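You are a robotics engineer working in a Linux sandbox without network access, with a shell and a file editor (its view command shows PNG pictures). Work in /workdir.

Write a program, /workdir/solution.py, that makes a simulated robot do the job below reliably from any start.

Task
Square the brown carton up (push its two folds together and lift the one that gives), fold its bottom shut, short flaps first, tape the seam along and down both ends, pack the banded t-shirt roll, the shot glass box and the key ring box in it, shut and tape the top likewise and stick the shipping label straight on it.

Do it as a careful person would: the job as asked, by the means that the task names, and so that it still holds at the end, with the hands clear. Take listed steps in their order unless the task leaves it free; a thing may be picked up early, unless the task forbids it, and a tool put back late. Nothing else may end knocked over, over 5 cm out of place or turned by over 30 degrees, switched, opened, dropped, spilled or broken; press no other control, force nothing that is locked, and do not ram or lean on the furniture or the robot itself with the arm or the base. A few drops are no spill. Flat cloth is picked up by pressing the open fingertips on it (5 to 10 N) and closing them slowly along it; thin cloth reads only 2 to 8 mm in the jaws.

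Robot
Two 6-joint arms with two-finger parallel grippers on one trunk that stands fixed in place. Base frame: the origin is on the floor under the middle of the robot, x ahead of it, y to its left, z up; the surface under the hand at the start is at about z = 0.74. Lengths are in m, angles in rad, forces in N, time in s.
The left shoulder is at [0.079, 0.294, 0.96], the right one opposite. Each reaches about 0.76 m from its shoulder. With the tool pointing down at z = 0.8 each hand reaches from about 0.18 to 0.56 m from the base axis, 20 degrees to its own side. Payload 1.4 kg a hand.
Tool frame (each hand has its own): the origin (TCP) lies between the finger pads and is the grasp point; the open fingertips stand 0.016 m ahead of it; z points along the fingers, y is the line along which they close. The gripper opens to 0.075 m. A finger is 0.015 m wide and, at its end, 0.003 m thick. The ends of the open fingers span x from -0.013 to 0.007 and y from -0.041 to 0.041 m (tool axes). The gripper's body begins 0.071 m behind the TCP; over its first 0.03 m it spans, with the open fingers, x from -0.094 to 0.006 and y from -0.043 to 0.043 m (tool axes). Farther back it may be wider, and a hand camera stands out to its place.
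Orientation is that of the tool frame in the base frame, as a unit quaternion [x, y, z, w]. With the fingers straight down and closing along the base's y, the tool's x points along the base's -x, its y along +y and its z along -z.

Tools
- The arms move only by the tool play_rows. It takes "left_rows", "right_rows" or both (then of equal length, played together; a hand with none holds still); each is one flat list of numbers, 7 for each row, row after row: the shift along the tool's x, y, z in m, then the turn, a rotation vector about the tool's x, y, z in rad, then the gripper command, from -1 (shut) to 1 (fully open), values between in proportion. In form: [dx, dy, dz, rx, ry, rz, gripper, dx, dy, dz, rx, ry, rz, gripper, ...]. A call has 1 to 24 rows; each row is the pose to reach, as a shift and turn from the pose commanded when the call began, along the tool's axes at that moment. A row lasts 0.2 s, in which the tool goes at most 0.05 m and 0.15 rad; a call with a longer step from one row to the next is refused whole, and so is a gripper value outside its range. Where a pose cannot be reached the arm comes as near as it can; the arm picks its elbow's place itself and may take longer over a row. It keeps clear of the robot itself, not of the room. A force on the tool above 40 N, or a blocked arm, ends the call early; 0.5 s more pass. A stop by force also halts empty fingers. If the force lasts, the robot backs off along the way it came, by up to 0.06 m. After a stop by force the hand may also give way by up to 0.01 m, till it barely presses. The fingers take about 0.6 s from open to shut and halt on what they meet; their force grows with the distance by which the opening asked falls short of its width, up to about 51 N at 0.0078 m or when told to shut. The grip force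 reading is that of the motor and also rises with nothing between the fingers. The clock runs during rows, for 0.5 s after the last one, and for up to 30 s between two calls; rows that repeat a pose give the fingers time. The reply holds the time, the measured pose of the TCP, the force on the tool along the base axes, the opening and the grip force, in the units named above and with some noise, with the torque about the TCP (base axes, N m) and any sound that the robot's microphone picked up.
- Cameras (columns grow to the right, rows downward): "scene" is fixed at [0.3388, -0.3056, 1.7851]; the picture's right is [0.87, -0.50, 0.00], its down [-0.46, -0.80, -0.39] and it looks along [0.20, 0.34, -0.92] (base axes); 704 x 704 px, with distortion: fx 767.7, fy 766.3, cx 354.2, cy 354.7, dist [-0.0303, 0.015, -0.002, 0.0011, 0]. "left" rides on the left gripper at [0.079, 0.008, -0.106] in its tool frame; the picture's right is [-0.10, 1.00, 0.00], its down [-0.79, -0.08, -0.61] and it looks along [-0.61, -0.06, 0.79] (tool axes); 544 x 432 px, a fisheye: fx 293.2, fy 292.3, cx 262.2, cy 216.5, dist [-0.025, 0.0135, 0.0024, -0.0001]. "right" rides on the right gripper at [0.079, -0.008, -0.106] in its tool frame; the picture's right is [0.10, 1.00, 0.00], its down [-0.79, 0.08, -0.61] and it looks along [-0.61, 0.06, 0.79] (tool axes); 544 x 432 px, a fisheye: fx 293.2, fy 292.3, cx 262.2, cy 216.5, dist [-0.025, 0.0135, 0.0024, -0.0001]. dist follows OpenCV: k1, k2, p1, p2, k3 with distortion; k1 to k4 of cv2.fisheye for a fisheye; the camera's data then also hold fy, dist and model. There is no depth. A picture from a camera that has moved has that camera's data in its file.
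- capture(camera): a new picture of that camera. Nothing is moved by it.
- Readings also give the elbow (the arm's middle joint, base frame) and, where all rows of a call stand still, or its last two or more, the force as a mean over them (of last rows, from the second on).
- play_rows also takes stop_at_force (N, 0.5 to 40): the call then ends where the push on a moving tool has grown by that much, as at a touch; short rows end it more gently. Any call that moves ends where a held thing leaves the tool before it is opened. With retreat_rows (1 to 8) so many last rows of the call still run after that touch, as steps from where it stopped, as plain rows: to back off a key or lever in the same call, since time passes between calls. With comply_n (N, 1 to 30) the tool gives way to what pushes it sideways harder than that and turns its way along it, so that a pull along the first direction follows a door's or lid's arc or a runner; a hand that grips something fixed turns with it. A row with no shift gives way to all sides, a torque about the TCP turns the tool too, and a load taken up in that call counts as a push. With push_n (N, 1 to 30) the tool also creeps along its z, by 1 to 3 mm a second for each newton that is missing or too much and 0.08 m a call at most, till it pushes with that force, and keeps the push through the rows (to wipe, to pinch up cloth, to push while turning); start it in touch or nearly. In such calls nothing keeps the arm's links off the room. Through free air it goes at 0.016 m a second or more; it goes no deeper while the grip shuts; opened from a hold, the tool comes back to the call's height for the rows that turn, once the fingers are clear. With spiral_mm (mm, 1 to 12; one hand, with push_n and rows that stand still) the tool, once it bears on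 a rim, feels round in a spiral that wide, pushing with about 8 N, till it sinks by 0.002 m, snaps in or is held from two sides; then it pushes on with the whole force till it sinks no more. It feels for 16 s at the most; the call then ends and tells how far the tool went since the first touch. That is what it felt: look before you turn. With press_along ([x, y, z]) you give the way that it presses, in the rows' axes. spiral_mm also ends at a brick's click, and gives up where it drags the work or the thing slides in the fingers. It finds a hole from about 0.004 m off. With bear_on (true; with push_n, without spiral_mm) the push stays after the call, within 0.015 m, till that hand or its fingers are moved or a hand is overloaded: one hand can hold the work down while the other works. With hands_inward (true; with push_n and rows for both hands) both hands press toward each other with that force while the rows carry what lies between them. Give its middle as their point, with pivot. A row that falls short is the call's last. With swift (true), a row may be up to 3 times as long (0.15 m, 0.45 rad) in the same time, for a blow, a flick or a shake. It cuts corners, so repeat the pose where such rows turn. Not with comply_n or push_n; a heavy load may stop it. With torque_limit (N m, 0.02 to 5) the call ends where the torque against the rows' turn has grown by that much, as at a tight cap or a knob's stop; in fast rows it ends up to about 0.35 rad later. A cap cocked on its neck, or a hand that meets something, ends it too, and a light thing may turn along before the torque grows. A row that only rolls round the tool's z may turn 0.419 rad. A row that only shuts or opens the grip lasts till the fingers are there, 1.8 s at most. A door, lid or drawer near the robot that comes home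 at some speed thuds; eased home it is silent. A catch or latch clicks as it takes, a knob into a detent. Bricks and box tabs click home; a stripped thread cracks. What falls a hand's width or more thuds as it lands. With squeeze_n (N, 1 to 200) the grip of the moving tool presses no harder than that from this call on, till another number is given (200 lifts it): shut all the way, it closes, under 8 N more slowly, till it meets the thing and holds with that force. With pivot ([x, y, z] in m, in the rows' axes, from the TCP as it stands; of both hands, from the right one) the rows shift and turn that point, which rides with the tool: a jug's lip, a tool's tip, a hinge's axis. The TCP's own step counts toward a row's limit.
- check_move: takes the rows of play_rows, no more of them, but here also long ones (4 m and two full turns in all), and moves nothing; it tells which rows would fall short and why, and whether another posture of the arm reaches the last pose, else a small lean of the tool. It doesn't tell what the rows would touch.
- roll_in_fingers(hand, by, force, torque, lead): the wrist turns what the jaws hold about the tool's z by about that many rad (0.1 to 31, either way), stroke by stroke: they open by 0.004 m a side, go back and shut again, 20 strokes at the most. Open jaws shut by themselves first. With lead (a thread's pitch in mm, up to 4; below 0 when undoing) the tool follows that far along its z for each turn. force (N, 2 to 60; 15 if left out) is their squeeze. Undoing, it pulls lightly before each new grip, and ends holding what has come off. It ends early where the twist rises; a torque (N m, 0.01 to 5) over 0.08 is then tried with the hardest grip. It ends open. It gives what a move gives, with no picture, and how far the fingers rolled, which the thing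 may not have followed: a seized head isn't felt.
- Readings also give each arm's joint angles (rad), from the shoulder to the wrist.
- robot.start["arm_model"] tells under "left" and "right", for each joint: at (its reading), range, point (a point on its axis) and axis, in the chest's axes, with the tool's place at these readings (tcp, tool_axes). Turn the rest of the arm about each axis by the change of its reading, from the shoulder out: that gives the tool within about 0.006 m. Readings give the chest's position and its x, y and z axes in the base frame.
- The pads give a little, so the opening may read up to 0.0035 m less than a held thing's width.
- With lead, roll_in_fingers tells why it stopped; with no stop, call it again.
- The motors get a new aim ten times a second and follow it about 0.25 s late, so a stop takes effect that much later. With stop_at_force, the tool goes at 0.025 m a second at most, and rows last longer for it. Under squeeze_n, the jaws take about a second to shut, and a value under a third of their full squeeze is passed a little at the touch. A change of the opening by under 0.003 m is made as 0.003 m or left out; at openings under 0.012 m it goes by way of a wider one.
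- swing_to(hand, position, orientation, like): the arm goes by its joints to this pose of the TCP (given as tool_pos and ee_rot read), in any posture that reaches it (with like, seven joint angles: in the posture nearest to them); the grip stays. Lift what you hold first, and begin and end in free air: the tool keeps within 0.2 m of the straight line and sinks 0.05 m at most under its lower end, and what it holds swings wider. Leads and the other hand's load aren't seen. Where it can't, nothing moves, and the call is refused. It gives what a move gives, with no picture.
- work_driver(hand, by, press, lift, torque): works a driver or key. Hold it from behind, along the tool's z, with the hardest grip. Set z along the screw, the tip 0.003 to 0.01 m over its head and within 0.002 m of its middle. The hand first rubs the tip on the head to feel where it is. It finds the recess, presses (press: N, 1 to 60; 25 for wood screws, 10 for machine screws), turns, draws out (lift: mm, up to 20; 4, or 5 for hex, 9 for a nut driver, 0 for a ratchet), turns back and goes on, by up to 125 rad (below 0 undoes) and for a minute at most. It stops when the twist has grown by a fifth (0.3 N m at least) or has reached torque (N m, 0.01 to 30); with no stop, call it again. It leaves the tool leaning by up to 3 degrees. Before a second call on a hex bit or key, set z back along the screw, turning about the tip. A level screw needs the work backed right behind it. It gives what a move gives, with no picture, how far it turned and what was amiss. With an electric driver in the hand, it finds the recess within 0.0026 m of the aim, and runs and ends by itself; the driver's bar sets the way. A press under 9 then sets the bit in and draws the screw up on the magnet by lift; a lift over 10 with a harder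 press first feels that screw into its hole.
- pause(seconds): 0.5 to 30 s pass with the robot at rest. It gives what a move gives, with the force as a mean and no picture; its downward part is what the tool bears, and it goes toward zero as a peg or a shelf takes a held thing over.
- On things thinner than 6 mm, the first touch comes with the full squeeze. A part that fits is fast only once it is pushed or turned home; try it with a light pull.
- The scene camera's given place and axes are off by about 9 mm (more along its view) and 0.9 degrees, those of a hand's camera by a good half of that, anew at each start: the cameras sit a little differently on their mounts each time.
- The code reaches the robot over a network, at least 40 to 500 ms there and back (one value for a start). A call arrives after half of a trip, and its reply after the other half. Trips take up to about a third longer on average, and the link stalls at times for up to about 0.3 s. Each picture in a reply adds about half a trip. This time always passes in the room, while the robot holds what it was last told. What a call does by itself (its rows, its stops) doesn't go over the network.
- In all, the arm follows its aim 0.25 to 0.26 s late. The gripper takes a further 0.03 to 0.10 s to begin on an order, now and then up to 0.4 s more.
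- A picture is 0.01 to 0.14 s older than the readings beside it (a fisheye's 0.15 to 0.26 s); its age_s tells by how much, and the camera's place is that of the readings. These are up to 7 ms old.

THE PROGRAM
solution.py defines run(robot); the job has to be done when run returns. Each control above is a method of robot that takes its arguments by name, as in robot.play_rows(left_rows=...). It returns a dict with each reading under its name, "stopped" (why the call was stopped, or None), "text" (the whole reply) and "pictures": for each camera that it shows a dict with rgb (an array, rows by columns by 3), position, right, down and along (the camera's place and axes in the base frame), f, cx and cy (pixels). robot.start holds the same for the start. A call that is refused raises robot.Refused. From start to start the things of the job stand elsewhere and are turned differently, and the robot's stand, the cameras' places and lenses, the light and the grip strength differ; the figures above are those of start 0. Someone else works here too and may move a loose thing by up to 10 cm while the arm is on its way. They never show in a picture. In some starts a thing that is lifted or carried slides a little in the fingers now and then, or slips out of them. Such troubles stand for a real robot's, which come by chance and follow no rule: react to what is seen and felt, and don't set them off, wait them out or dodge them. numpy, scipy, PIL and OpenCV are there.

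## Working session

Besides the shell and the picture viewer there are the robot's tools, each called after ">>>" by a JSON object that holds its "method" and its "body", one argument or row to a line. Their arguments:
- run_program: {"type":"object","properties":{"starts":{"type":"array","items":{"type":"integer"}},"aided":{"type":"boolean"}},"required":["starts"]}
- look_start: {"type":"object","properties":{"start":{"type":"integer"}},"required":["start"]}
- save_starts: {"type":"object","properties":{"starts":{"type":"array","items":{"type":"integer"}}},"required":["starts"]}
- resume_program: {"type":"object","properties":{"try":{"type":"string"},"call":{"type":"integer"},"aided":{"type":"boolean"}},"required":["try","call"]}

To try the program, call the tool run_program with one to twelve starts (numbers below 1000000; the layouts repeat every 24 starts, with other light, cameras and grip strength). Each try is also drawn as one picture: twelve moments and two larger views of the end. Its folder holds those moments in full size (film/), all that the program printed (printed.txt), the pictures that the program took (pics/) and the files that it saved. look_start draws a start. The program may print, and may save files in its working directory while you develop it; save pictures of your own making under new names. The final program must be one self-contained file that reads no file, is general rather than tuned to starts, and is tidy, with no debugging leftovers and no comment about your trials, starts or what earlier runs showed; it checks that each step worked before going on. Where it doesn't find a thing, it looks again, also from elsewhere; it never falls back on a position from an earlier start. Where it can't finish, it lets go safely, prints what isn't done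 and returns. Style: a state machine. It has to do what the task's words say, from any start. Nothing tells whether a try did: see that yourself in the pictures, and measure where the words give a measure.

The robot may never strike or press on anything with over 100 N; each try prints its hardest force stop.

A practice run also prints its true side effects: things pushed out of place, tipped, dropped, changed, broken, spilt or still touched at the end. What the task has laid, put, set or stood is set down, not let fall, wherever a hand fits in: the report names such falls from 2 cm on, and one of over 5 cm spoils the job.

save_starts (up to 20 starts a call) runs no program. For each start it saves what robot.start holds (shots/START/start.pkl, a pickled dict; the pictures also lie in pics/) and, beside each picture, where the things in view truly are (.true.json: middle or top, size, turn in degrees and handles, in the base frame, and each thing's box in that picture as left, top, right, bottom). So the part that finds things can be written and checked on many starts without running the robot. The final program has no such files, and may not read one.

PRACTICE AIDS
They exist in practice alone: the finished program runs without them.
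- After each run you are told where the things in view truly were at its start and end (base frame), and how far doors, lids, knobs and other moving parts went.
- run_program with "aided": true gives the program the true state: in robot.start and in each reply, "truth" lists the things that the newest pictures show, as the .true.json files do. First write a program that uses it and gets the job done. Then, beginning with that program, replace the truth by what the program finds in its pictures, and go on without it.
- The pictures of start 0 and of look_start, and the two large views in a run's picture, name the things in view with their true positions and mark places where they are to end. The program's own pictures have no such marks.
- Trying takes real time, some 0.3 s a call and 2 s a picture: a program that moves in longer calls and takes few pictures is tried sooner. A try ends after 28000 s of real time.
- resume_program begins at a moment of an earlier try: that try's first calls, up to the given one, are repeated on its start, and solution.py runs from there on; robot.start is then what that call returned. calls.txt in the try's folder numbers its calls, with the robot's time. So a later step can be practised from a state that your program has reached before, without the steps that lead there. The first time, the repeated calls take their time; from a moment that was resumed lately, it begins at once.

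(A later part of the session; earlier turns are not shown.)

```bash
cd /workdir; cat src/8_job.py | sed -n 420,840p
```

```text
        note("pin", left.at[2, 3] - pin[2, 3])
        right.move(spade(risen), step=0.01)
        right.move([spade(a) for a in np.linspace(risen, 140, 30)], hold=4)
        check("over")
        right.move([spade(a) for a in range(135, 54, -10)] + [spade(45, 0.16)])
        self.unpin()
        self.carton = lying(*apply(C, [0, HALF_LONG, 0])[:2], yaw_of(C) + 90, 4.0)
        if abs(self.find_carton().shear) > 15:
            raise Trouble("the carton has not stayed square")
        return "stand_up"

    def stand_up(self):
        """Takes the tube by its upper bottom flap and stands it up, bottom upward."""
        right, carton = self.right, self.carton
        goal = carton.at(level(*LATCH_SPOT[:2], TABLE + 0.125, LATCH_SPOT[2]))

        def way(along, lean, flip, askew):
            poses = []
            for t, lift in ((0, 0), (0, 0.06), (0.25, 0.075), (0.5, 0.075), (0.75, 0.06), (1, 0.03), (1, 0)):
                flap = carton.at(raised(blend(carton.frame, goal.frame, t), lift)).flap(3, 0)
                poses.append(pinch_pose(flap, along, lean, flip, 0.054, askew + t * (5 - askew)))
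            return [backed(poses[0], 0.055), *poses, backed(poses[-1], 0.05)]

        options = itertools.product(np.arange(-0.025, 0.051, 0.0125), range(20, 51, 5), (1, -1), (10, 14, 18, 22))
        best = choose(right, way, options, self.room(CARTON), hand_balls(0.02),
                      lambda along, lean, flip, askew: 2 * abs(along) + 0.002 * lean + 0.012 * askew)
        note("stand", best)
        before, grip, *lifted, down, after = way(*best)
        self.rest(self.left)
        self.travel(right, before, 0.06, 0.015)
        right.move(grip, step=0.015)
        if right.grip(0) < 0.0012:
            raise Trouble("the flap is not in the jaws")
        right.move(lifted, step=0.025, turn=5)
        right.move(down, step=0.01, hold=1)
        right.grip(0.04)
        right.move(after)
        self.carton = goal
        if not self.find_carton().standing:
            raise Trouble("the carton does not stand")
        self.steps_done = 1
        return "fetch_gun"

    def move_gun(self, goal):
        """Carries the gun to a place, with a change of grip on the way if no one grip suits both ends."""
        left, room, grips = self.left, self.room(GUN), [carry_grip(lean) for lean in range(0, 61, 5)]

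        def eases(place):
            poses = [[T, backed(T, 0.065), raised(T, 0.06)] for T in place @ grips]
            return np.minimum(ease(left, poses, room, hand_balls(0.03)), 0.35) - 0.002 * np.arange(len(grips))

        for _ in range(4):
            place, stop = self.find(GUN), goal
            if near(place, goal, 0.02, 8):
                return
            here, there = eases(place), eases(goal)
            if np.minimum(here, there).max() < min(0.2, here.max() - 0.05, there.max() - 0.05):
                spots = grid(np.arange(0.42, 0.6, 0.015), np.arange(0.2, 0.37, 0.015), np.arange(0, 71, 10))
                stop = self.free_spot(GUN, spots, blend(place, goal, 0.5), left, [[grips[np.argmax(end)]] for end in (here, there)], room)
            self.pick_up(GUN, left, lambda T: grips[np.argmax(np.minimum(eases(T), eases(stop)))])
            self.set_down(left, stop)
        raise Trouble("the tape gun does not get to its place")

    def fetch_gun(self):
        """Lays the tape gun where the left hand can take it the way that taping needs."""
        self.move_gun(self.gun_stand)
        return "close"

    def close(self):
        """Looks how far the flaps at the upper end are folded."""
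        short = min(self.find_carton().flaps[k] for k in SHORT_FLAPS)
        return "fold_short" if short < 40 else "latch" if short < 75 else "shut_long"

    def open_long(self):
        """After a setback: bends the long flaps back out if they lean into the short flaps' way."""
        flaps = self.find_carton().flaps
        for k in LONG_FLAPS:
            if flaps[k] > 4 and min(flaps[i] for i in SHORT_FLAPS) < 75:
                self.fold(max(self.arms, key=lambda arm: len(self.pinches(arm, k, LATCH_SPOT))), k, LATCH_SPOT, -20 - 0.4 * flaps[k])
        return "close"

    def at_spot(self, spot):
        return near(self.carton.frame, level(spot[0], spot[1], self.carton.frame[2, 3], spot[2]), 0.016, 4.5)

    def slid_to(self, spot):
        return self.carton if self.at_spot(spot) else self.carton.at(level(spot[0], spot[1], self.carton.frame[2, 3], spot[2]))

    def pinches(self, arm, k, spot, by_end=False):
        """The pinches (along, lean, flip) on a flap that a hand can reach, both now and with the carton at a spot."""
        span = 0.08 if k in LONG_FLAPS else 0.03
        options = grid([-0.093], range(54, 71, 4), [1]) if by_end else grid(np.linspace(-span, span, 5), range(-50, 51, 10), (1, -1))
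        poses = np.array([[pinch_pose(carton.flap(k), *option) for carton in (self.carton, self.slid_to(spot))] for option in options])
        return options[arm.reach(np.hstack([poses, poses @ pose(-0.045 * UP)])).min(1) > 0.08]

    def fold(self, arm, k, spot, angle=None):
        """Pinches a flap, slides the carton by it to a spot, and breaks its crease by bending it to the angle.
        If that flap is out of reach, the carton is first fetched by another."""
        by_end = k in LONG_FLAPS and (angle or 0) > 0
        if not len(self.pinches(arm, k, spot, by_end)) and not self.at_spot(LATCH_SPOT):
            others = [(len(self.pinches(hand, i, LATCH_SPOT)), hand, i) for hand in self.arms for i in range(4) if self.carton.flaps[i] < 50]
            count, hand, i = max(others, key=lambda other: other[0], default=(0, arm, k))
            if count:
                self.fold(hand, i, LATCH_SPOT)
        here, there, options = self.carton, self.slid_to(spot), self.pinches(arm, k, spot, by_end)
        if not len(options):
            raise Trouble(f"the {arm.name} hand cannot reach the flap")
        now = here.flaps[k]
        last = now if angle is None else angle

        def poses(*option):
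            first, *later = (pinch_pose(flap, *option) for flap in (here.flap(k), there.flap(k), there.flap(k, last)))
            return [backed(first, 0.045), first, *later]

        room = Room(self.room(CARTON).boxes + there.boxes(k), self.clutter)
        grip = choose(arm, lambda *o: poses(*o)[2:], options, room, hand_balls(0.004), lambda along, lean, flip: 0.001 * abs(lean) + 0.5 * abs(along))
        note("fold", arm.name, k, grip)
        self.rest(arm.other)
        self.travel(arm, poses(*grip)[0], 0.05, 0.015)
        arm.move(poses(*grip)[1], step=0.02)
        if arm.grip(0) < 0.0012:
            raise Trouble("the flap is not in the jaws")
        if there is not here:
            way = [raised(pinch_pose(here.at(blend(here.frame, there.frame, t)).flap(k), *grip), 0.004) for t in (0.25, 0.5, 0.75, 1)]
            arm.move(way, step=0.02, turn=4.5)
            arm.settle(way[-1])
            self.carton = there
        if angle is not None:
            arm.move([pinch_pose(there.flap(k, a), *grip) for a in np.linspace(now, angle, 9)[1:]], hold=2)
            blocked = arm.opening > 0.014
            last = now if blocked else max(now, angle / 2) if angle > 0 else angle / 4
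            arm.move([pinch_pose(there.flap(k, a), *grip) for a in np.linspace(angle, last, 4)[1:]])
            if blocked:
                raise Trouble("the flap does not give")
        arm.grip(0.04)
        arm.move(backed(pinch_pose(there.flap(k, last), *grip), 0.05))
        self.carton = there.folded(k, last)
        self.find_carton()

    def fold_short(self):
        """Breaks the creases of the short flaps and sweeps both in past square, so that they stay half shut."""
        for k in SHORT_FLAPS:
            if self.carton.flaps[k] < 15:
                self.fold(self.left, k, LATCH_SPOT, 50)
        if not self.at_spot(LATCH_SPOT):
            self.fold(self.right, 3, LATCH_SPOT)
        carton = self.carton
        if min(carton.flaps[k] for k in SHORT_FLAPS) < 12:
            raise Trouble("a short flap's crease has not given")

        def fingers(arm, angles):
            s, k = arm.side, 0 if arm is self.left else 2
            axes = [rot(X, -7.5 - 2.5 * s) @ axes_zx([-s * sin(22 - 0.07 * a), 0, -cos(22 - 0.07 * a)], Y) for a in angles]
            return [tip(on_flap(carton, k, a, 0.025 * s), carton.frame[:3, :3] @ R) for a, R in zip(angles, axes)]

        for arm in self.arms:
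            self.travel(arm, fingers(arm, [5])[0], 0.0, 0.012)
        self.rig.go({arm: fingers(arm, range(10, 106, 5)) for arm in self.arms}, hold=2)
        check("swept")
        self.rig.go({arm: fingers(arm, range(95, 34, -10)) for arm in self.arms})
        self.carton = carton.folded(0, 53).folded(2, 53)
        if min(self.find_carton().flaps[k] for k in SHORT_FLAPS) < 40:
            raise Trouble("a short flap has sprung back")
        return "latch"

    def latch(self):
        """Holds both short flaps down with the left fingers while the first long flap is folded over their edges."""
        left, right, carton, F = self.left, self.right, self.carton, self.carton.frame

        def skid(height):
            return F @ tip([-0.058, -0.028, 0.047 + height], axes_zx([-cos(47), 0, -sin(47)], UP), FINGERTIP - 0.013 * X)

        def end_pinch(lean):
            """The pinch on the long flap's near end: the flatter it is, the better the hand clears the other long flap."""
            bends = [pinch_pose(carton.flap(1, angle), 0.085, -lean, -1) for angle in np.linspace(carton.flaps[1], 72, 12)]
            return [raised(backed(bends[0], 0.01), 0.035), *bends, backed(bends[-1], 0.045)]

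        def finger(angle):
            return tip(on_flap(carton, 1, angle, -0.04), F[:3, :3] @ axes_zx([-0.5, -0.6, -1], Y))

        lean = max((lean for lean in range(66, 77) if right.reach(end_pinch(lean)).min() > 0.08), default=66)
        note("lean", lean)
        before, grip, *bent, after = end_pinch(lean)
        self.rest(right)
        self.travel(left, skid(0.06), 0.0, 0.012)
        left.load = Load(point=np.array([-0.05, 0, -0.025]))
        left.move([skid(0.04), skid(0.02), skid(-0.008)], [ORIGIN, -3 * UP, -5 * UP], step=0.008)
        self.carton = carton.folded(0, 90).folded(2, 90)
        check("skid")
        self.travel(right, before, 0.05, 0.012)
        right.move(grip, step=0.02)
        if right.grip(0) < 0.0012:
            raise Trouble("the flap is not in the jaws")
        right.move(bent, hold=2)
        self.carton = self.carton.folded(1, 70)
        check("bent")
        left.move(skid(0.075), ORIGIN, step=0.02)
        left.load = Load()
        self.travel(left, raised(finger(70), 0.025), 0.0, 0.012)
        left.move([finger(72)] * 2, [ORIGIN, flap_push(carton, 1, 72, 5)], step=0.008)
        check("finger")
        right.grip(0.016)
        right.move(after, step=0.02)
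        left.move([finger(80), finger(90)], [flap_push(carton, 1, 80, 6), -7 * UP], step=0.008, hold=2)
        check("pressed")
        left.move([finger(a) for a in (80, 60, 40, 25)], ORIGIN)
        self.carton = self.carton.folded(1, 40).folded(0, 86).folded(2, 86)
        if min(self.find_carton().flaps[k] for k in SHORT_FLAPS) < 75:
            raise Trouble("a short flap has not stayed under the long one")
        return "shut_long"

    def shut_long(self):
        """Folds both long flaps down and holds them with the right fingers astride the seam."""
        self.find(GUN)
        self.find_carton()
        if not self.at_spot(TAPE_SPOT):
            self.fold(self.right, 3, TAPE_SPOT)
        if self.carton.flaps[3] < (30 if self.to_pack else 22):
            self.fold(self.right, 3, TAPE_SPOT, 77 if self.to_pack else 65)
        left, right, carton, F = self.left, self.right, self.carton, self.carton.frame

        def finger(angle):
            return tip(on_flap(carton, 1, angle, 0.055, 0.06), F[:3, :3] @ axes_zx([0.4, -0.9, -1], Y))

        def fork(angle):
            return hold_pose(F, apply(inv(F), on_flap(carton, 3, angle, 0.067, 0.056)) + heading(145) * HOLD_JAWS / 2, 55, 42)

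        self.rest(right)
        self.travel(left, moved(finger(carton.flaps[1] - 15), 0.01 * F[:3, 1]), 0.0, 0.015)
        self.travel(right, raised(fork(carton.flaps[3] - 10), 0.04), HOLD_JAWS, 0.015)
        right.move(fork(carton.flaps[3] - 10), step=0.02)
        steps = (((38, 0), (30, 0)), ((50, 2), (40, 1.5)), ((60, 3), (46, 2.5)), ((75, 4.5), (46, 2.5)), ((90, 7), (46, 2.5)),
                 ((90, 7), (60, 3.5)), ((90, 7), (75, 4.5)), ((90, 7), (90, 7)))
        self.rig.go({left: [finger(a) for (a, _), _ in steps], right: [fork(a) for _, (a, _) in steps]}, step=0.006,
                    push={left: [flap_push(carton, 1, *step) for step, _ in steps], right: [flap_push(carton, 3, *step) for _, step in steps]})
        check("shut")
        self.rig.go({}, push={left: ORIGIN, right: -14 * UP})
        left.move(raised(finger(85), 0.05))
        self.carton = replace(carton, shear=0.0, flaps=(90.0,) * 4)
        S = raised(self.find_carton([left], find_held_shut).frame, HALF_HIGH)
        _, beside, above = apply(inv(S) @ right.at, FINGERTIP + grid([0.007], [-HOLD_JAWS / 2, HOLD_JAWS / 2], [0])).T
        note("held", beside, above)
        if above.max() > 0.008 or min(beside.max(), -beside.min()) < 0.006:
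            raise Trouble("the fingers do not hold both long flaps down")
        return "tape"

    def tape(self):
        """Lays one strip up the near end, along the seam and down the far end, while the right hand holds the carton."""
        left, right, S = self.left, self.right, raised(self.carton.frame, HALF_HIGH)
        self.pick_up(GUN, left, lambda place: TAPE_GRIP, [left])
        stroke, hold = Stroke(left, self.eyes, S), hold_pose(S, [-0.055, -0.005, 0], 45, 55)
        self.travel(left, stroke.pose(*Stroke.WAY_IN[0]))
        try:
            stroke.up_near_end()
            right.move([right.goal, raised(right.goal, 0.03)], ORIGIN, step=0.02)
            self.travel(right, hold_pose(S, [-0.07, -0.10, 0.03], 55, 45), margin=0.012)
            stroke.along_seam()
            self.travel(right, raised(hold, 0.025), margin=0.012)
            right.move([hold, hold], [ORIGIN, -14 * UP], step=0.008)
            stroke.down_far_end()
        except Trouble:
            stroke.withdraw()
            raise
        right.move([right.goal, raised(right.goal, 0.04)], ORIGIN, step=0.02)
        self.set_down(left, self.gun_stand)
        carton = self.find_carton()
        note("taped", seam_taped(self.view, carton))
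        if min(carton.flaps) < 80 or seam_taped(self.view, carton) < 0.85:
            raise Trouble("the tape does not cover the seam")
        self.steps_done += 1
        return "turn_over" if self.to_pack else "return_gun"

    def turn_over(self):
        """Lifts the carton between two fingertips, low on its long walls, so that its own weight swings it upright."""
        if max(self.find_carton(finder=find_half_shut).flaps) < 45:
            return "pack"
        F = self.carton.frame
        first = (*apply(F, [0.014 + 0.005 * self.setbacks[self.task], 0, -0.038]), yaw_of(F))

        def fingers(arm, stop, out=0.0):
            axes = axes_zx([0.23, -0.82 * arm.side, -0.52], -X)
            return level(*stop) @ tip([0, arm.side * (HALF_WIDE + out), 0], axes, FINGERTIP + 0.007 * X)

        def carry(stops, **pace):
            self.rig.go({arm: [fingers(arm, stop) for stop in stops] for arm in self.arms}, **pace,
                        push={arm: [0.5 * UP - 12 * arm.side * heading(stop[3] + 90) for stop in stops] for arm in self.arms})

        for arm in self.arms:
            self.travel(arm, fingers(arm, first, 0.03), 0.0)
        self.rig.go({arm: fingers(arm, first) for arm in self.arms}, step=0.01)
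        carry([first], hold=2)
        carry(SWING_WAY[:3], step=0.005, hold=10)
        check("hanging")
        carry(SWING_WAY[3:], step=0.008)
        self.rig.go({}, push=dict.fromkeys(self.arms, ORIGIN))
        self.rig.go({arm: fingers(arm, SWING_WAY[-1], 0.03) for arm in self.arms}, step=0.015)
        self.carton = self.carton.reversed().at(level(0.36, 0.04, TABLE + HALF_HIGH, 5))
        if max(self.find_carton(finder=find_half_shut).flaps) > 45:
            raise Trouble("the carton has not come over")
        return "pack"

    def pack(self):
        """Lays the roll along the right wall and stacks the two boxes along the left one."""
        if not self.to_pack:
            self.steps_done = 3
            return "close"
        name = self.to_pack[0]
        good = GOODS[name]
        arm = getattr(self, good.hand)
        self.find(name)
        inside = level(*self.find_carton().frame[:2, 3], TABLE + 2 * BOARD, yaw_of(self.carton.frame))

        def grip_for(place):
            return max((packing_grip(good, flip) for flip in (0, 180)), key=lambda grip: arm.reach([place @ grip, raised(place @ grip, 0.07)]).min())

        self.rest(arm.other)
        self.pick_up(name, arm, grip_for)
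        low = sum(other.size[2] for n, other in GOODS.items() if n not in self.to_pack and other.hand == good.hand) + good.grip_height + 0.003
        stops = ((0, 0, 0.225, -10, 15), (-0.02, 0.5, 0.13, 5, good.lean), (-0.02, 0.7, 0.09, 9, good.lean),
                 (-0.007, 0.85, 0.06, 8, good.lean), (-0.01, 1, 0, 7, good.lean))

        def way_in(steeper):
            return [inside @ pose([x, -arm.side * share * good.side, max(z, low)], rot(X, -arm.side * lean) @ rot(Y, pitch - steeper * (z > 0)) @ DOWN)
                    for x, share, z, pitch, lean in stops]

        way = way_in(*choose(arm, way_in, grid((0, 4, 8)), self.room(CARTON), hand_balls(0), lambda steeper: 0.02 * steeper))
        self.travel(arm, way[0], margin=0.015)
        arm.move(way[1:4], step=0.015)
        arm.move(way[4], step=0.01, hold=1)
        note("low", arm.at[:3, 3] - way[4][:3, 3])
        arm.load = Load()
        arm.grip(arm.opening + 0.012)
        arm.held = None
        self.to_pack.pop(0)
        arm.move(way[3::-1], step=0.02)
        return "pack"

    def return_gun(self):
        self.move_gun(self.gun_home)
        self.steps_done = 5
        return "label"

    def label(self):
        """Peels the label off by its free end, lays it on the carton far end first, and holds it while the fingers slide out."""
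        left, right, S = self.left, self.right, label_spot(self.find_carton())
        if label_error(self.view, S) is not None:
            return "wipe"
        L, goal = self.find(LABEL), S @ pose(-0.002 * X)

        def nip_place(slope):
            chord = LABEL_LENGTH / 2 - LABEL_NIP[0] - 0.002 * slope / 40
            return np.array([LABEL_LENGTH / 2 - chord * cos(slope), 0, chord * sin(slope)])

        def lay(slope, askew, flip, jaws=0.0):
            return nip_pose(goal, nip_place(slope), 24, askew, flip, jaws)

        def way_in(*option):
            return [backed(nip_pose(L, LABEL_NIP, *option), back) for back in (0.04, 0)]

        holds = [hold for hold in itertools.product(range(-30, 41, 10), (1, -1))
                 if right.reach([lay(40, *hold), moved(lay(4, *hold), -0.04 * goal[:3, 0])]).min() > 0.12]
        pitch, *hold = choose(right, way_in, [(pitch, *hold) for pitch in range(20, 56, 5) for hold in holds], self.room(LABEL), hand_balls(0.04),
                              lambda pitch, askew, _: 0.006 * abs(pitch - 25) + 0.004 * abs(askew))
        note("label", pitch, hold)
        (before, nip), flip = way_in(pitch, *hold), hold[1]
        self.swing_out(left, apply(goal, grid([-0.06, 0, 0.06], [-0.04, 0, 0.04], [0.03, 0.08])), 20)
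        self.travel(right, before, 0.04, 0.015)
        right.move(nip, step=0.01, hold=1)
        right.settle(nip)
        right.grip(0)
        right.move([moved(nip, L[:3, :3] @ shift) for shift in ([-0.003, 0, 0.025], [-0.01, 0, 0.06], [-0.03, 0, 0.12])], step=0.012)
        right.load = Load(np.array([[0, -flip * 0.005, 0.05, 0.035], [0, -flip * 0.02, 0.09, 0.035]]))
        self.travel(right, raised(lay(40, *hold), 0.025), margin=0.015)
        right.load, view = Load(), self.eyes.scene()
        error = label_error(view, goal @ pose(nip_place(40) + 0.025 * UP - LABEL_NIP), (22, 30, 38))
        if error is None and find_thing(view, LABEL, L) is not None:
            raise Trouble("the label has stayed on its feeder")
        if error is not None and (abs(yaw_of(error)) > 2.5 or abs(error[1, 3]) > 0.005):
            goal = goal @ inv(level(0, error[1, 3], 0, yaw_of(error)))
        right.move(raised(lay(40, *hold), 0.015), step=0.015)
        right.move([raised(lay(40, *hold), -0.003)] + [lay(slope, *hold) for slope in (30, 20, 12, 4)], step=0.007)
        self.travel(left, wiper_pose(S, 0.015, 0, 0.03), 0.04, 0.015)
        left.move(wiper_pose(S, 0.015, 0), -6 * UP, step=0.01, hold=2)
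        right.jaws = 0.012
        right.move(lay(4, *hold, 0.012), hold=3)
        out = moved(lay(4, *hold, 0.012), -0.04 * goal[:3, 0])
        right.move([out, raised(out, 0.03)], step=0.008)
        self.rest(right, 20)
        left.move(raised(left.goal, 0.012), ORIGIN, step=0.02)
        return "wipe"

    def wipe(self):
        """Wipes the label down from its middle outward."""
        left, S = self.left, label_spot(self.carton)
        self.rest(self.right, 20)
        self.travel(left, wiper_pose(S, 0, 0, 0.012), 0.04, 0.015)
        for y in (0, -0.024, 0.024):
            left.move(wiper_pose(S, 0, y, 0.012), step=0.02)
            left.move([wiper_pose(S, s, y) for s in (0, 0.032, -0.032)], -6 * UP, step=0.01)
            left.move(raised(left.goal, 0.012), ORIGIN, step=0.02)
        self.rest(left, 20)
        return "inspect"

    def inspect(self):
        """Looks whether the label lies straight on the shut carton, with both hands clear."""
        S = label_spot(self.find_carton())
        error = self.search(LABEL, lambda view: label_error(view, S), apply(S, PRINT_LOOK.points[::50] * [1, 1, 0]))
        if abs(yaw_of(error)) > 5:
            print(f"The label is {abs(yaw_of(error)):.0f} degrees askew.")
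        for arm in self.arms:
            self.rest(arm, 20)
        self.steps_done = 6
        return None


def run(robot):
    Job(robot).run()
```

```bash
cd /workdir; cat runs/112_start102/log.txt | cut -c1-220 | head -120; ls runs/112_start102 | head -50
```

```text
== calibrate #0 t=0
  #3 scene find_thing t-shirt roll [0.433 0.403 0.74 ] yaw 91.8 | off [11.   1.4  0. ] 0.8 (0.6s)
  #3 scene find_thing shot glass box [ 0.543 -0.169  0.74 ] yaw 92.9 | off [13.8 -4.9  0. ] -0.1 (0.6s)
  #3 scene find_thing key ring box [ 0.243 -0.018  0.74 ] yaw -16.7 | off [10.2 -3.4  0. ] -0.7 (0.8s)
  #3 scene find_thing tape gun [0.6   0.376 0.769] yaw 13.2 (0.6s)
  #3 scene find_thing label [ 0.661 -0.141  0.815] yaw 8.0 | off [17.  -4.3  0. ] 0.0 (0.7s)
  #3 scene find_flat c [0.535 0.169 0.746] yaw 168.1 up 0.00 shear 88 flaps [0. 0. 0. 0.] (2.0s)
calibration 12 93 [1.466 4.742] [array([-0.2,  0.8, -0.2, -0.9, -1.2, -0.5]), array([-0.3,  0.9, -0.2, -4.1, -0.6,  4.6])]
== survey #54 t=96
  #55 scene find_flat c [0.519 0.171 0.746] yaw 167.8 up 0.00 shear 88 flaps [0. 0. 0. 0.] (1.9s)
  #55 scene find_thing t-shirt roll [0.419 0.404 0.74 ] yaw -88.2 | off [-2.9  1.7  0. ] 0.8 (0.6s)
  #55 scene find_thing shot glass box [ 0.526 -0.164  0.74 ] yaw 92.6 | off [-2.9 -0.1  0. ] -0.4 (0.7s)
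  #55 scene find_thing key ring box [ 0.23  -0.014  0.74 ] yaw -16.8 | off [-3.1  1.4  0. ] -0.8 (0.8s)
  #55 scene find_thing tape gun [0.581 0.373 0.769] yaw 12.4 (0.7s)
  #55 scene find_thing label [ 0.642 -0.138  0.815] yaw 8.0 | off [-2.  -0.5  0. ] 0.0 (0.8s)
spot tape gun [ 0.475  0.285 80.   ] 0.05 0.24
== park #61 t=123
  #63 scene find_thing t-shirt roll [0.419 0.404 0.74 ] yaw 92.0 | off [-2.8  1.8  0. ] 1.0 (0.2s)
  #65 left still_there t-shirt roll 0.86 [ 1.7  1.4 -1.1]
spot t-shirt roll [ 0.28  0.32 60.  ] 0.034 0.54
== park #73 t=147
  #74 scene find_thing shot glass box [ 0.526 -0.164  0.74 ] yaw 92.6 | off [-2.9 -0.1  0. ] -0.4 (0.3s)
  #76 right still_there shot glass box 0.89 [2.  0.  0.3]
   >> #79 stopped in row 3 (right hand): the held thing left the tool; the commanded pose is now the measured one
** TROUBLE park #81 stopped in row 3 (right hand): the held thing left the tool; the commanded pose is now the measured one ['park:1685', 'pick_up:1328', 'move:404']
== park #87 t=170
  #89 scene find_thing shot glass box [ 0.526 -0.164  0.74 ] yaw 92.4 | off [-2.9 -0.2  0. ] 0.4 (0.3s)
  #91 right still_there shot glass box 0.89 [2.1 0.1 0.3]
spot shot glass box [  0.3  -0.3 -45. ] 0.054 0.25
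== park #99 t=199
  #100 scene find_thing key ring box [ 0.23  -0.014  0.74 ] yaw -16.5 | off [-3.1  1.5  0. ] -0.5 (0.5s)
  #102 right still_there key ring box 0.89 [-2.3 -0.7  0.5]
spot key ring box [  0.24  -0.38 -90.  ] 0.027 0.24
== park #110 t=222
== place_flat #110 t=222
  #111 scene find_carton c [0.517 0.171 0.746] yaw 167.4 up 0.00 shear 88 flaps [0. 0. 0. 0.] | off [-3.9  0.2 -0.1] -0.3 shear 0 flaps [0. 0. 0. 0.] (0.6s)
opening room -25.5449 1.1252
lags [array([-1.,  3., -0.]), array([-5.,  1., -0.])]
lags [array([-1.,  3., -0.]), array([-1.,  1., -0.])]
  #121 scene find_carton c [0.451 0.098 0.749] yaw 121.5 up 0.00 shear 86 flaps [ 0.  0. -0.  0.] | off [-4.8  0.3  2.7] -0.3 shear -2 flaps [ 0.  0. -0.  0.] (0.5s)
opening room -6.311 1.1252
lags [array([-17.,   3.,  -0.]), array([ 1., -1., -0.])]
lags [array([-16.,   2.,  -0.]), array([ 0., -1., -0.])]
  #130 scene find_carton c [0.456 0.096 0.751] yaw 94.1 up 0.00 shear 84 flaps [0. 0. 0. 0.] | off [-4.6  0.1  4.7] -0.5 shear -4 flaps [0. 0. 0. 0.] (0.5s)
opening room 0.1722 1.1252
lags [array([-17.,   4.,  -0.]), array([ 0., -1.,  0.])]
lags [array([-16.,   3.,  -0.]), array([ 0., -1.,  0.])]
  #139 scene find_carton c [0.455 0.095 0.751] yaw 69.2 up 0.00 shear 84 flaps [ 0. -0.  0. -0.] | off [-4.2 -0.5  5.4] -0.3 shear -4 flaps [ 0. -0.  0. -0.] (0.6s)
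opening room 1.2726 1.1252
== prise #139 t=286
slid 0.0039
ledge 0.0021 [np.float64(0.0009232660120341851), np.float64(-0.0005647685863440222)] [-0.119  0.109  0.003]
lag [-0.005 -0.014 -0.018]
  check up #149 c [0.468 0.105 0.785] yaw 69.3 up 0.00 shear 57 flaps [0. 0. 1. 1.] 
  check prised #152 c [0.465 0.095 0.758] yaw 69.3 up -0.00 shear 79 flaps [ 0. -0.  0.  0.] 
== square_up #152 t=321
pin 0.0015
  check over #159 c [0.518 0.21  0.797] yaw 68.1 up -0.00 shear -45 flaps [ 0. -0.  0.  0.] 
  #162 scene find_carton c [0.493 0.151 0.818] yaw 68.0 up 0.00 shear 8 flaps [ 0. -0. -0. -0.] | off [-2.2  1.1  0.1] -0.1 shear -0 flaps [ 0. -0. -0. -0.] (0.5s)
== stand_up #162 t=346
stand (np.float64(0.0), 40, 1, 14)
  #173 scene find_carton c [0.364 0.065 0.865] yaw 72.5 up 1.00 shear 12 flaps [-4.  4.  3. -4.] | off [-2.7 -0.5 -1.2] -0.0 shear 0 flaps [-4.  4.  3. -2.] (2.6s)
== fetch_gun #173 t=379
  #174 scene find_thing tape gun [0.581 0.373 0.769] yaw 12.4 (0.5s)
spot tape gun [ 0.525  0.335 70.   ] 0.069 0.24
  #176 left still_there tape gun 0.68 [-15.7   1.5   1.3]
  #177 scene still_there tape gun 0.95 [-1.3 -0.4  0. ]
  #187 scene find_thing tape gun [0.524 0.336 0.769] yaw 69.2 (0.5s)
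  #189 left still_there tape gun 0.94 [4.1 2.4 0.9]
  #199 scene find_thing tape gun [0.474 0.29  0.769] yaw 79.0 | off [-3.7  3.7  0. ] -1.0 (0.5s)
== close #199 t=427
  #200 scene find_carton c [0.363 0.065 0.865] yaw 72.5 up 1.00 shear 13 flaps [-5.  4.  3. -4.] | off [-3.2 -0.3 -1. ] 0.0 shear 0 flaps [-5.  4.  3. -1.] (2.9s)
  #201 scene find_carton c [0.363 0.065 0.865] yaw 72.6 up 1.00 shear 13 flaps [-5.  4.  3. -4.] | off [-3.2 -0.3 -1. ] 0.1 shear 0 flaps [-5.  4.  3.  0.] (2.7s)
== fold_short #201 t=427
fold left 0 [  0. -10.  -1.]
  #210 scene find_carton c [0.352 0.064 0.865] yaw 67.4 up 1.00 shear 8 flaps [20.  7.  3. -5.] | off [-5.2  0.6 -1.2] 0.3 shear 0 flaps [-3.  8.  3. -4.] (2.5s)
fold left 2 [-0.03 20.    1.  ]
  #221 scene find_carton c [0.375 0.06  0.865] yaw 72.1 up 1.00 shear 7 flaps [20.  3. 27. -5.] | off [-4.1 -0.3 -1.2] 0.2 shear 1 flaps [-3.  5.  5. -4.] (3.2s)
  check swept #225 c [0.381 0.06  0.866] yaw 71.6 up 1.00 shear 3 flaps [98. -2. 91. -2.] 
  #228 scene find_carton c [0.376 0.06  0.865] yaw 71.9 up 1.00 shear 4 flaps [51.  3. 55. -4.] | off [-3.1  0.2 -1.3] 0.2 shear 1 flaps [-0.  4.  7. -3.] (3.2s)
  #229 scene find_carton c [0.376 0.06  0.865] yaw 71.9 up 1.00 shear 4 flaps [51.  3. 55. -4.] | off [-3.2  0.2 -1.3] 0.3 shear 1 flaps [-0.  4.  8. -3.] (3.2s)
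== latch #229 t=496
lean 76
  check skid #232 c [0.379 0.057 0.866] yaw 70.9 up 1.00 shear 3 flaps [100.  -2.  93.  -1.] 
  check bent #237 c [0.375 0.059 0.866] yaw 72.4 up 1.00 shear 3 flaps [101.  68.  94.  -1.] 
  check finger #241 c [0.376 0.058 0.866] yaw 72.3 up 1.00 shear 3 flaps [89. 70. 88. -1.] 
  check pressed #245 c [0.376 0.059 0.866] yaw 72.5 up 1.00 shear 3 flaps [90. 90. 90. -1.] 
  #249 scene find_carton c [0.375 0.06  0.865] yaw 72.2 up 1.00 shear 2 flaps [90. 49. 82. -3.] | off [-1.7  1.8 -1.2] -0.1 shear -1 flaps [ 1.  4. -4. -2.] (1.3s)
  #250 scene find_carton c [0.375 0.06  0.865] yaw 72.3 up 1.00 shear 2 flaps [90. 49. 82. -3.] | off [-1.8  1.8 -1.2] -0.1 shear -1 flaps [ 1.  4.  0. -2.] (1.2s)
== shut_long #250 t=546
  #251 scene find_thing tape gun [0.474 0.289 0.769] yaw 78.9 | off [-4.1  3.1  0. ] -1.1 (0.4s)
  #252 scene find_carton c [0.375 0.06  0.865] yaw 72.2 up 1.00 shear 2 flaps [90. 49. 82. -3.] | off [-1.8  1.8 -1.2] -0.1 shear -1 flaps [ 1.  4.  0. -2.] (1.3s)
fold right 3 [ 0. 40.  1.]
  #261 scene find_carton c [0.429 0.014 0.865] yaw 23.4 up 1.00 shear 2 flaps [89. 44. 81. -2.] | off [-0.9  0.8 -1. ] -0.1 shear -1 flaps [-1.  1. -3. -1.] (1.2s)
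fold right 3 [-0.093 66.     1.   ]
  #270 scene find_carton c [0.429 0.016 0.865] yaw 23.3 up 1.00 shear 0 flaps [86. 38. 82. 38.] | off [-1.3  0.8 -1.2] -0.1 shear -0 flaps [-3.  1. -3.  1.] (1.3s)
  check shut #276 c [0.432 0.012 0.866] yaw 23.9 up 1.00 shear 0 flaps [90. 90. 90. 89.] 
  #280 scene find_held_shut c [0.429 0.013 0.865] yaw 23.8 up 1.00 shear 0 flaps [90. 90. 90. 90.] | off [-2.7  1.4 -1.3] -0.2 shear -0 flaps [ 0. -0.  0. -0.] (0.0s)
held [-0.023  0.019] [-0.005 -0.005]
== tape #280 t=613
  #282 left still_there tape gun 0.87 [1.5 0.4 0.6]
  #287 gun_grip: roller off [ 1.1  0.5 -0.8]
top 0.0008
  #290 gun_grip: roller off [ 0.3  0.9 -1.9]
   >> #291 heard: rip
  check wall #292 c [0.432 0.012 0.866] yaw 24.0 up 1.00 shear 0 flaps [90. 90. 90. 90.] true roller [-120.    4.  -46.]
roller [-114.052  -42.971] 1
   >> #293 heard: rip, rip
  edge [29.014 12.851]
   >> #294 heard: rip
  check top #295 c [0.432 0.013 0.866] yaw 23.9 up 1.00 shear 0 flaps [90. 90. 90. 90.] true roller [-69.  -1.  13.]
roller [-66.084  11.986] 4
  #298 gun_grip: roller off [ 0.8  0.9 -1.9]
   >> #299 heard: rip, rip
   >> #300 heard: rip, rip
  check mid #301 c [0.432 0.013 0.866] yaw 23.9 up 1.00 shear 0 flaps [90. 90. 90. 90.] true roller [54.  2. 11.]
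roller [55.954 11.217] 8
  #304 gun_grip: roller off [ 1.1  0.8 -1.1]
   >> #305 heard: rip, rip
   >> #309 heard: rip
calls.txt
ck_0000_calibrate.pkl
ck_0054_survey.pkl
ck_0061_park.pkl
ck_0073_park.pkl
ck_0087_park.pkl
ck_0099_park.pkl
ck_0110_park.pkl
ck_0110_place_flat.pkl
ck_0139_prise.pkl
ck_0152_square_up.pkl
ck_0162_stand_up.pkl
ck_0173_fetch_gun.pkl
ck_0199_close.pkl
ck_0201_fold_short.pkl
ck_0229_latch.pkl
ck_0250_shut_long.pkl
ck_0280_tape.pkl
ck_0325_turn_over.pkl
ck_0338_pack.pkl
ck_0352_pack.pkl
ck_0366_pack.pkl
ck_0385_pack.pkl
ck_0404_pack.pkl
ck_0423_pack.pkl
film
film.png
log.txt
moves.txt
pics
printed.txt
solution.py
views.pkl
```

```bash
cd /workdir; cat runs/112_start247/log.txt | cut -c1-220 | head -60; cat dev/harness.py
```

```text
== calibrate #0 t=0
  #3 scene find_thing t-shirt roll None (0.4s)
  #3 scene find_thing shot glass box [ 0.344 -0.328  0.74 ] yaw -91.7 | off [ -2.1 -17.8   0. ] -0.7 (0.6s)
  #3 scene find_thing key ring box None (0.5s)
  #3 scene find_thing tape gun [0.469 0.228 0.769] yaw 1.0 (0.6s)
  #3 scene find_thing label [ 0.491 -0.3    0.815] yaw -14.1 | off [ -0.5 -20.    0. ] -1.1 (0.7s)
  #3 scene find_flat c [ 0.513 -0.035  0.746] yaw 90.0 up 0.00 shear 88 flaps [0. 0. 0. 0.] (1.8s)
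calibration 10 91 [1.552 3.366] [array([0. , 0.8, 0. , 3.5, 0.9, 2.9]), array([ 0.2,  0.4, -0.1,  0.5,  0.4, -1.4])]
== survey #55 t=100
  #56 scene find_flat c [ 0.51  -0.017  0.746] yaw 90.2 up 0.00 shear 88 flaps [0. 0. 0. 0.] (1.5s)
  #56 scene find_thing t-shirt roll None (0.5s)
  #58 scene find_thing t-shirt roll None (0.4s)
  #60 scene find_thing t-shirt roll None (0.6s)
  #62 left find_thing t-shirt roll None (0.5s)
  #64 left find_thing t-shirt roll None (0.4s)
  #66 left find_thing t-shirt roll None (0.4s)
  #68 left find_thing t-shirt roll None (0.5s)
  #70 left find_thing t-shirt roll None (0.5s)
  #74 right find_thing t-shirt roll None (0.6s)
  #76 right find_thing t-shirt roll None (0.4s)
  #78 right find_thing t-shirt roll None (0.4s)
** TROUBLE survey #79 the t-shirt roll is not to be seen ['survey:1654', 'search:1292']
== survey #85 t=170
  #88 scene find_flat c [ 0.51  -0.017  0.746] yaw 90.2 up 0.00 shear 88 flaps [0. 0. 0. 0.] (1.4s)
  #88 scene find_thing t-shirt roll None (0.4s)
  #89 scene find_thing t-shirt roll None (0.4s)
  #90 scene find_thing t-shirt roll None (0.4s)
  #92 left find_thing t-shirt roll None (0.5s)
  #94 left find_thing t-shirt roll None (0.4s)
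  #96 left find_thing t-shirt roll None (0.4s)
  #98 left find_thing t-shirt roll None (0.5s)
  #100 left find_thing t-shirt roll None (0.5s)
  #104 right find_thing t-shirt roll None (0.6s)
  #106 right find_thing t-shirt roll None (0.4s)
  #108 right find_thing t-shirt roll None (0.4s)
** TROUBLE survey #109 the t-shirt roll is not to be seen ['survey:1654', 'search:1292']
== survey #115 t=224
  #118 scene find_flat c [ 0.51  -0.017  0.746] yaw 90.2 up 0.00 shear 88 flaps [0. 0. 0. 0.] (1.4s)
  #118 scene find_thing t-shirt roll None (0.5s)
  #119 scene find_thing t-shirt roll None (0.5s)
  #120 scene find_thing t-shirt roll None (0.5s)
  #122 left find_thing t-shirt roll None (0.5s)
  #124 left find_thing t-shirt roll None (0.4s)
  #126 left find_thing t-shirt roll None (0.4s)
  #128 left find_thing t-shirt roll None (0.5s)
  #130 left find_thing t-shirt roll None (0.4s)
  #134 right find_thing t-shirt roll None (0.6s)
  #136 right find_thing t-shirt roll None (0.3s)
  #138 right find_thing t-shirt roll None (0.4s)
** TROUBLE survey #139 the t-shirt roll is not to be seen ['survey:1654', 'search:1292']
== survey #145 t=277
  #148 scene find_flat c [ 0.51  -0.017  0.746] yaw 90.2 up 0.00 shear 88 flaps [0. 0. 0. 0.] (1.5s)
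  #148 scene find_thing t-shirt roll None (0.5s)
  #149 scene find_thing t-shirt roll None (0.5s)
  #150 scene find_thing t-shirt roll None (0.4s)
  #152 left find_thing t-shirt roll None (0.4s)
  #154 left find_thing t-shirt roll None (0.3s)
  #156 left find_thing t-shirt roll None (0.3s)
  #158 left find_thing t-shirt roll None (0.5s)
  #160 left find_thing t-shirt roll None (0.4s)


# =============================== DEV HARNESS ===============================
import json, time, pickle, base64, os, sys, traceback
np.set_printoptions(precision=3, suppress=True, linewidth=220)
RESUME, DRY, STOP_AT, USE_TRUTH, CHECKS = None, False, None, set(), True
_log = None
def note(*a):
    global _log
    if DRY: return print("   ", *a)
    _log = _log or open("log.txt", "a")
    print(*[round(x, 4) if isinstance(x, float) else x for x in a], file=_log, flush=True)
class Counted:
    def __init__(self, robot, n=0):
        self._r = robot; self.n = n; self.start = robot.start; self.Refused = robot.Refused; self.truth = {}; self.truth_list = []
    def __getattr__(self, k):
        f = getattr(self._r, k)
        def call(**kw):
            self.n += 1
            out = f(**kw)
            if k == "capture":
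                self.truth_list = out.get("truth") or []
                self.truth = {t["name"].replace("brown carton ", ""): t for t in self.truth_list}
            elif not DRY:
                for l in out["text"].split("\n"):
                    if l and not l.startswith(("time", "left_", "right_", "chest", "left joints", "right joints", "stops so far")): note("   >> #%d" % self.n, l[:130])
                with open("moves.txt", "a") as m:
                    for h in ("left", "right"):
                        if h + "_rows" in kw:
                            A = getattr(JOB, h); T = A.true_pose(pose(out[h + "_tool_pos"], Rotation.from_quat(out[h + "_ee_rot"]).as_matrix()))
                            print("#%d" % self.n, JOB.state, where().split(":")[0], h[0], len(kw[h + "_rows"]) // 7, "at", (1000 * T[:3, 3]).round().astype(int), "F", np.round(out[h + "_force"]).astype(int), "q", np.round(out[h + "_joint angles"], 2), "gap", out[h + "_finger_gap"], *strain(A, kw[h + "_rows"], out, T), file=m)
            return out
        return call
def strain(A, rows, out, T):
    sent = A.sent @ pose(rows[-7:-4], Rotation.from_rotvec(rows[-4:-1]).as_matrix())
    e = 1000 * (Links(A.side).solve(sent)[0] - np.array(out[A.name + "_joint angles"])[[0, 1, 3, 4, 5, 6]]); d = 1000 * apart(sent, T)[0]
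    return ("STRAIN", e.round().astype(int), round(d)) if np.abs(e).max() > 70 or d > 40 else ()
TRUE_NAME = {"t-shirt roll": "banded t-shirt roll", "shot glass box": "shot glass box", "key ring box": "key ring box", GUN: "red tape gun", LABEL: "shipping label"}
WALLS = ("left", "back", "right", "front")
def true_carton(T, guess=None):
    w = [T[n]["now"] for n in ("left wall", "right wall") if n in T] + [180 - T[n]["now"] for n in ("back wall",) if n in T]
    if not w and guess is None: return None
    def fit(shear):
        c = Carton(np.eye(4), shear); a, b = [], []
        for k, n in enumerate(WALLS):
            p = c.hinge(k)[:3, 3]
            for name, q, key in ((n + " top flap", p, "pivot"), (n + " bottom flap", p * [1, 1, -1], "pivot"), ("brown carton" if k == 3 else n + " wall", p * [1, 1, 0], "centre")):
                if name in T: a.append(q); b.append(T[name][key])
        a, b = np.array(a), np.array(b)
        if len(a) < 3 or np.linalg.svd(a - a.mean(0))[1][1] < 0.02: return None
        R = Rotation.align_vectors(b - b.mean(0), a - a.mean(0))[0].as_matrix()
        return pose(b.mean(0) - R @ a.mean(0), R)
    if not w and not guess.standing: return None
    shear = w[0] - 90 if w else 0.0
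    K = fit(shear)
    if K is None: return None
    c = Carton(K, shear, *[tuple(T.get("%s %s flap" % (n, e), {}).get("now", np.nan) for n in WALLS) for e in ("top", "bottom")])
    if guess is None: return c.reversed()
    half = lambda c: Carton(c.frame @ pose(axes=rot(UP, 180)), c.shear, c.flaps[2:] + c.flaps[:2], c.under[2:] + c.under[:2])
    c = min((c, half(c), c.reversed(), half(c.reversed())), key=lambda c: apart(c.frame, guess.frame)[1])
    fill = lambda a, b: tuple(float(y if np.isnan(x) else x) for x, y in zip(a, b))
    return replace(c, flaps=fill(c.flaps, guess.flaps), under=fill(c.under, guess.under))
def tidy_carton(c):
    if c is None: return None
    F = c.frame
    if c.standing: return c.at(level(*F[:3, 3], yaw_of(F)))
    return lying(*F[:2, 3], yaw_of(F), c.shear)
def true_thing(T, name, was=None):
    t = T.get(TRUE_NAME[name])
    if t is None: return None
    if name == GUN: return level(*t["handles"][0][:2], GUN_HEIGHT, t["yaw"])
    if name == LABEL: return level(*t["centre"][:2], LABEL_HEIGHT, t["yaw"] + 90)
    yaw = t["yaw"] if was is None else yaw_of(was) + wrapped(t["yaw"] - yaw_of(was), 180)
    return level(*t["centre"][:2], TABLE, yaw)
def true_gun(T, nominal):
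    t = T.get("red tape gun")
    if not t: return None
    h, c = np.array(t["handles"][0]), np.array(t["centre"])
    R = Rotation.align_vectors([unit(c - h)], [unit(nominal[:3, :3] @ [0.0935, 0.0175, 0])])[0].as_matrix()
    return pose(h, R @ nominal[:3, :3])
def show_carton(c):
    return "None" if c is None else "c %s yaw %.1f up %.2f shear %.0f flaps %s" % (c.frame[:3, 3], yaw_of(c.frame), c.frame[2, 2], c.shear, np.round(c.flaps))
def show_pose(T): return "None" if T is None else "%s yaw %.1f" % (T[:3, 3], yaw_of(T))
def versus(a, b):
    if isinstance(a, Carton): return "%s shear %.0f flaps %s" % (versus(a.frame, b.frame), a.shear - b.shear, np.round(np.subtract(a.flaps, b.flaps)))
    return "%s %.1f" % ((1000 * (a - b)[:3, 3]).round(1), wrapped(yaw_of(a) - yaw_of(b), 180))
def plain(x): return ("carton", x.frame, x.shear, x.flaps, x.under) if isinstance(x, Carton) else x
def record(kind, view, *args):
    if DRY: return
    with open("views.pkl", "ab") as f:
        pickle.dump(dict(kind=kind, n=view.n, camera=view.name, state=JOB.state, done=JOB.steps_done, truth=view.truth_list, blockers=view.blockers,
                         correction=inv(view.given) @ view.pose, args=[plain(a) for a in args], at={a.name: a.at for a in JOB.arms}, read={a.name: a.read for a in JOB.arms},
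                         opening={a.name: a.opening for a in JOB.arms}, held={a.name: a.held and tuple(a.held) for a in JOB.arms}, places=JOB.places, carton=plain(JOB.carton)), f)
def _tag(view, name):
    r = JOB.rig.robot; view.truth, view.truth_list, view.n, view.name = r.truth, r.truth_list, r.n, name
    record("view", view); return view
_scene, _wrist = Eyes.scene, Eyes.hand
Eyes.scene = lambda self: _tag(_scene(self), "scene")
Eyes.hand = lambda self, arm: _tag(_wrist(self, arm), arm.name)
_still = still_there
def still_there(view, name, place):
    record("still_there", view, name, place)
    spot, likeness = LOOKS[name].fit(view, (*place[:2, 3], yaw_of(place)), 0.4)
    note("  #%d %s still_there" % (view.n, view.name), name, round(likeness, 2), None if spot is None else ((spot - [*place[:2, 3], yaw_of(place)]) * [1000, 1000, 1]).round(1))
    return DRY or _still(view, name, place)
_real = {n: globals().get(n) for n in ("find_flat", "find_carton", "find_held_shut", "find_thing", "gun_grip", "label_error")}
def _both(key, name, view, args, true, show):
    record(name, view, *args)
    found, t0 = None, time.process_time()
    if _real[name] and key not in USE_TRUTH: found = _real[name](view, *args)
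    head = ["  #%d %s %s" % (view.n, view.name, name), *[a for a in args if isinstance(a, str)]]
    if key in USE_TRUTH:
        if not DRY: note(*head, "true:", show(true))
        return true
    note(*head, show(found), *(["| off", versus(found, true)] if true is not None and found is not None and not DRY else []), "(%.1fs)" % (time.process_time() - t0))
    return found
def find_flat(view, *a): return _both("flat", "find_flat", view, a, tidy_carton(true_carton(view.truth)), show_carton)
def find_carton(view, guess, *a): return _both("carton", "find_carton", view, (guess, *a), tidy_carton(true_carton(view.truth, guess)), show_carton)
def find_held_shut(view, guess): return guess if DRY else _both("carton", "find_held_shut", view, (guess,), tidy_carton(true_carton(view.truth, guess)), show_carton)
def find_thing(view, name, was=None, *a): return _both("thing", "find_thing", view, (name, was, *a), true_thing(view.truth, name, was), show_pose)
def gun_grip(view, tool):
    record("gun_grip", view, tool)
    g = TAPE_GRIP if DRY else _real["gun_grip"](view, tool)
    note("  #%d gun_grip: roller off" % view.n, (1000 * (apply(TAPE_GRIP @ inv(g), ROLLER) - ROLLER)).round(1))
    return g
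def label_error(view, frame, *a):
    record("label_error", view, frame, *a)
    return (None if JOB.state == "label" else np.eye(4)) if DRY else _real["label_error"](view, frame, *a)
_seam = seam_taped
def seam_taped(view, carton): return 1.0 if DRY else _seam(view, carton)
def check(tag, S=None):
    if DRY or not CHECKS: return
    view = JOB.eyes.scene(); record("check", view, tag, JOB.carton)
    T = view.truth
    if not T: return note("  check", tag, "#%d" % view.n)
    c = true_carton(T, JOB.carton); extra = ""
    if S is not None and c is not None and JOB.left.held:
        G = true_gun(T, JOB.left.at @ inv(JOB.left.held.grip))
        if G is not None: extra = "true roller %s" % np.round(1000 * apply(inv(raised(c.frame, HALF_HIGH)) @ G, ROLLER))
    note("  check", tag, "#%d" % view.n, show_carton(c), extra)
def where():
    f, out = sys._getframe(), []
    while f and f.f_code.co_name != JOB.state: out.append(f.f_code.co_name); f = f.f_back
    return "%s:%s" % (f and f.f_lineno, "<".join(n for n in out[2:] if n not in ("go", "move", "play", "_play_dbg", "_ideal", "dry_check"))[-40:])
_play = Rig.play
def _play_dbg(self, paths, pushes=None, **o):
    for h, p in paths.items():
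        r = h.reach(np.array(p))
        if r.min() < 0.02: note("!!REACH", JOB.state, where(), h.name, round(r.min(), 2), h.solve(p[int(np.argmin(r))])[0], p[int(np.argmin(r))][:3, 3])
    if DRY: dry_check(self, paths)
    return _play(self, paths, pushes, **o)
Rig.play = _play_dbg
class Stop(Exception): pass
def snapshot(job):
    d = {k: plain(v) for k, v in vars(job).items() if k not in ("rig", "eyes", "view", "setbacks", "arms", "left", "right")}
    d["clutter"] = job.clutter.astype(np.float16)
    arms = [dict({k: v for k, v in vars(a).items() if k not in ("rig", "other")}, load=tuple(a.load), held=a.held and tuple(a.held)) for a in job.arms]
    v = job.eyes.last
    cam = v and dict(position=v.given[:3, 3], right=v.given[:3, 0], down=v.given[:3, 1], along=v.given[:3, 2], f=v.focal[0], fy=v.focal[1], cx=v.centre[0], cy=v.centre[1], dist=list(v.lens), shape=v.rgb.shape)
    return dict(n=job.rig.robot.n, job=d, arms=arms, last={k: v for k, v in job.rig.last.items() if k not in ("pictures", "truth", "arm_model")}, cam=cam, numbers=job.eyes.calibration.numbers)
def restore(job, d):
    for k, v in d["job"].items(): setattr(job, k, Carton(*v[1:]) if isinstance(v, tuple) and v and isinstance(v[0], str) and v[0] == "carton" else v)
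    job.clutter = job.clutter.astype(float); job.rig.robot.n = d["n"]; job.eyes.calibration = Calibration(d["numbers"])
    for a, v in zip(job.arms, d["arms"]): vars(a).update(v, load=Load(*v["load"]), held=v["held"] and Held(*v["held"]))
    if d["cam"]: job.eyes.last = job.eyes.calibration.correct(View(dict(d["cam"], rgb=np.zeros(d["cam"]["shape"]))))
_step = Job.step
def _step_dbg(self):
    n = self.rig.robot.n
    if not DRY: pickle.dump(snapshot(self), open("ck_%04d_%s.pkl" % (n, self.state), "wb"))
    if STOP_AT and (self.state, self.steps_done) == STOP_AT or self.state == STOP_AT: raise Stop()
    note("== %s #%d t=%.0f" % (self.state, n, self.rig.last["time"]))
    try: _step(self)
    except Trouble as t:
        note("** TROUBLE", self.state, "#%d" % self.rig.robot.n, str(t)[:200], ["%s:%d" % (f.name, f.lineno) for f in traceback.extract_tb(sys.exc_info()[2])][2:5]); self.troubles = getattr(self, "troubles", 0) + 1
        if self.troubles > MAX_TROUBLES: check("trouble"); raise Stop()
        raise
Job.step = _step_dbg
MAX_TROUBLES = 99
def run(robot):
    global JOB
    counted = Counted(robot)
    if RESUME:
        d = pickle.loads(base64.b64decode(RESUME)); counted.start = dict(d["last"], pictures={"scene": dict(d["cam"], rgb=np.zeros(d["cam"]["shape"]))})
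    JOB = Job(counted)
    if RESUME: restore(JOB, d)
    try: JOB.run()
    except Stop: pass
    except Exception: note(traceback.format_exc()); raise
    note("== END", JOB.state, "#%d t=%.0f" % (counted.n, JOB.rig.last["time"]))

def at_state(name):
    global restore
    r = restore
    def restore(job, d): r(job, d); job.state = name
```

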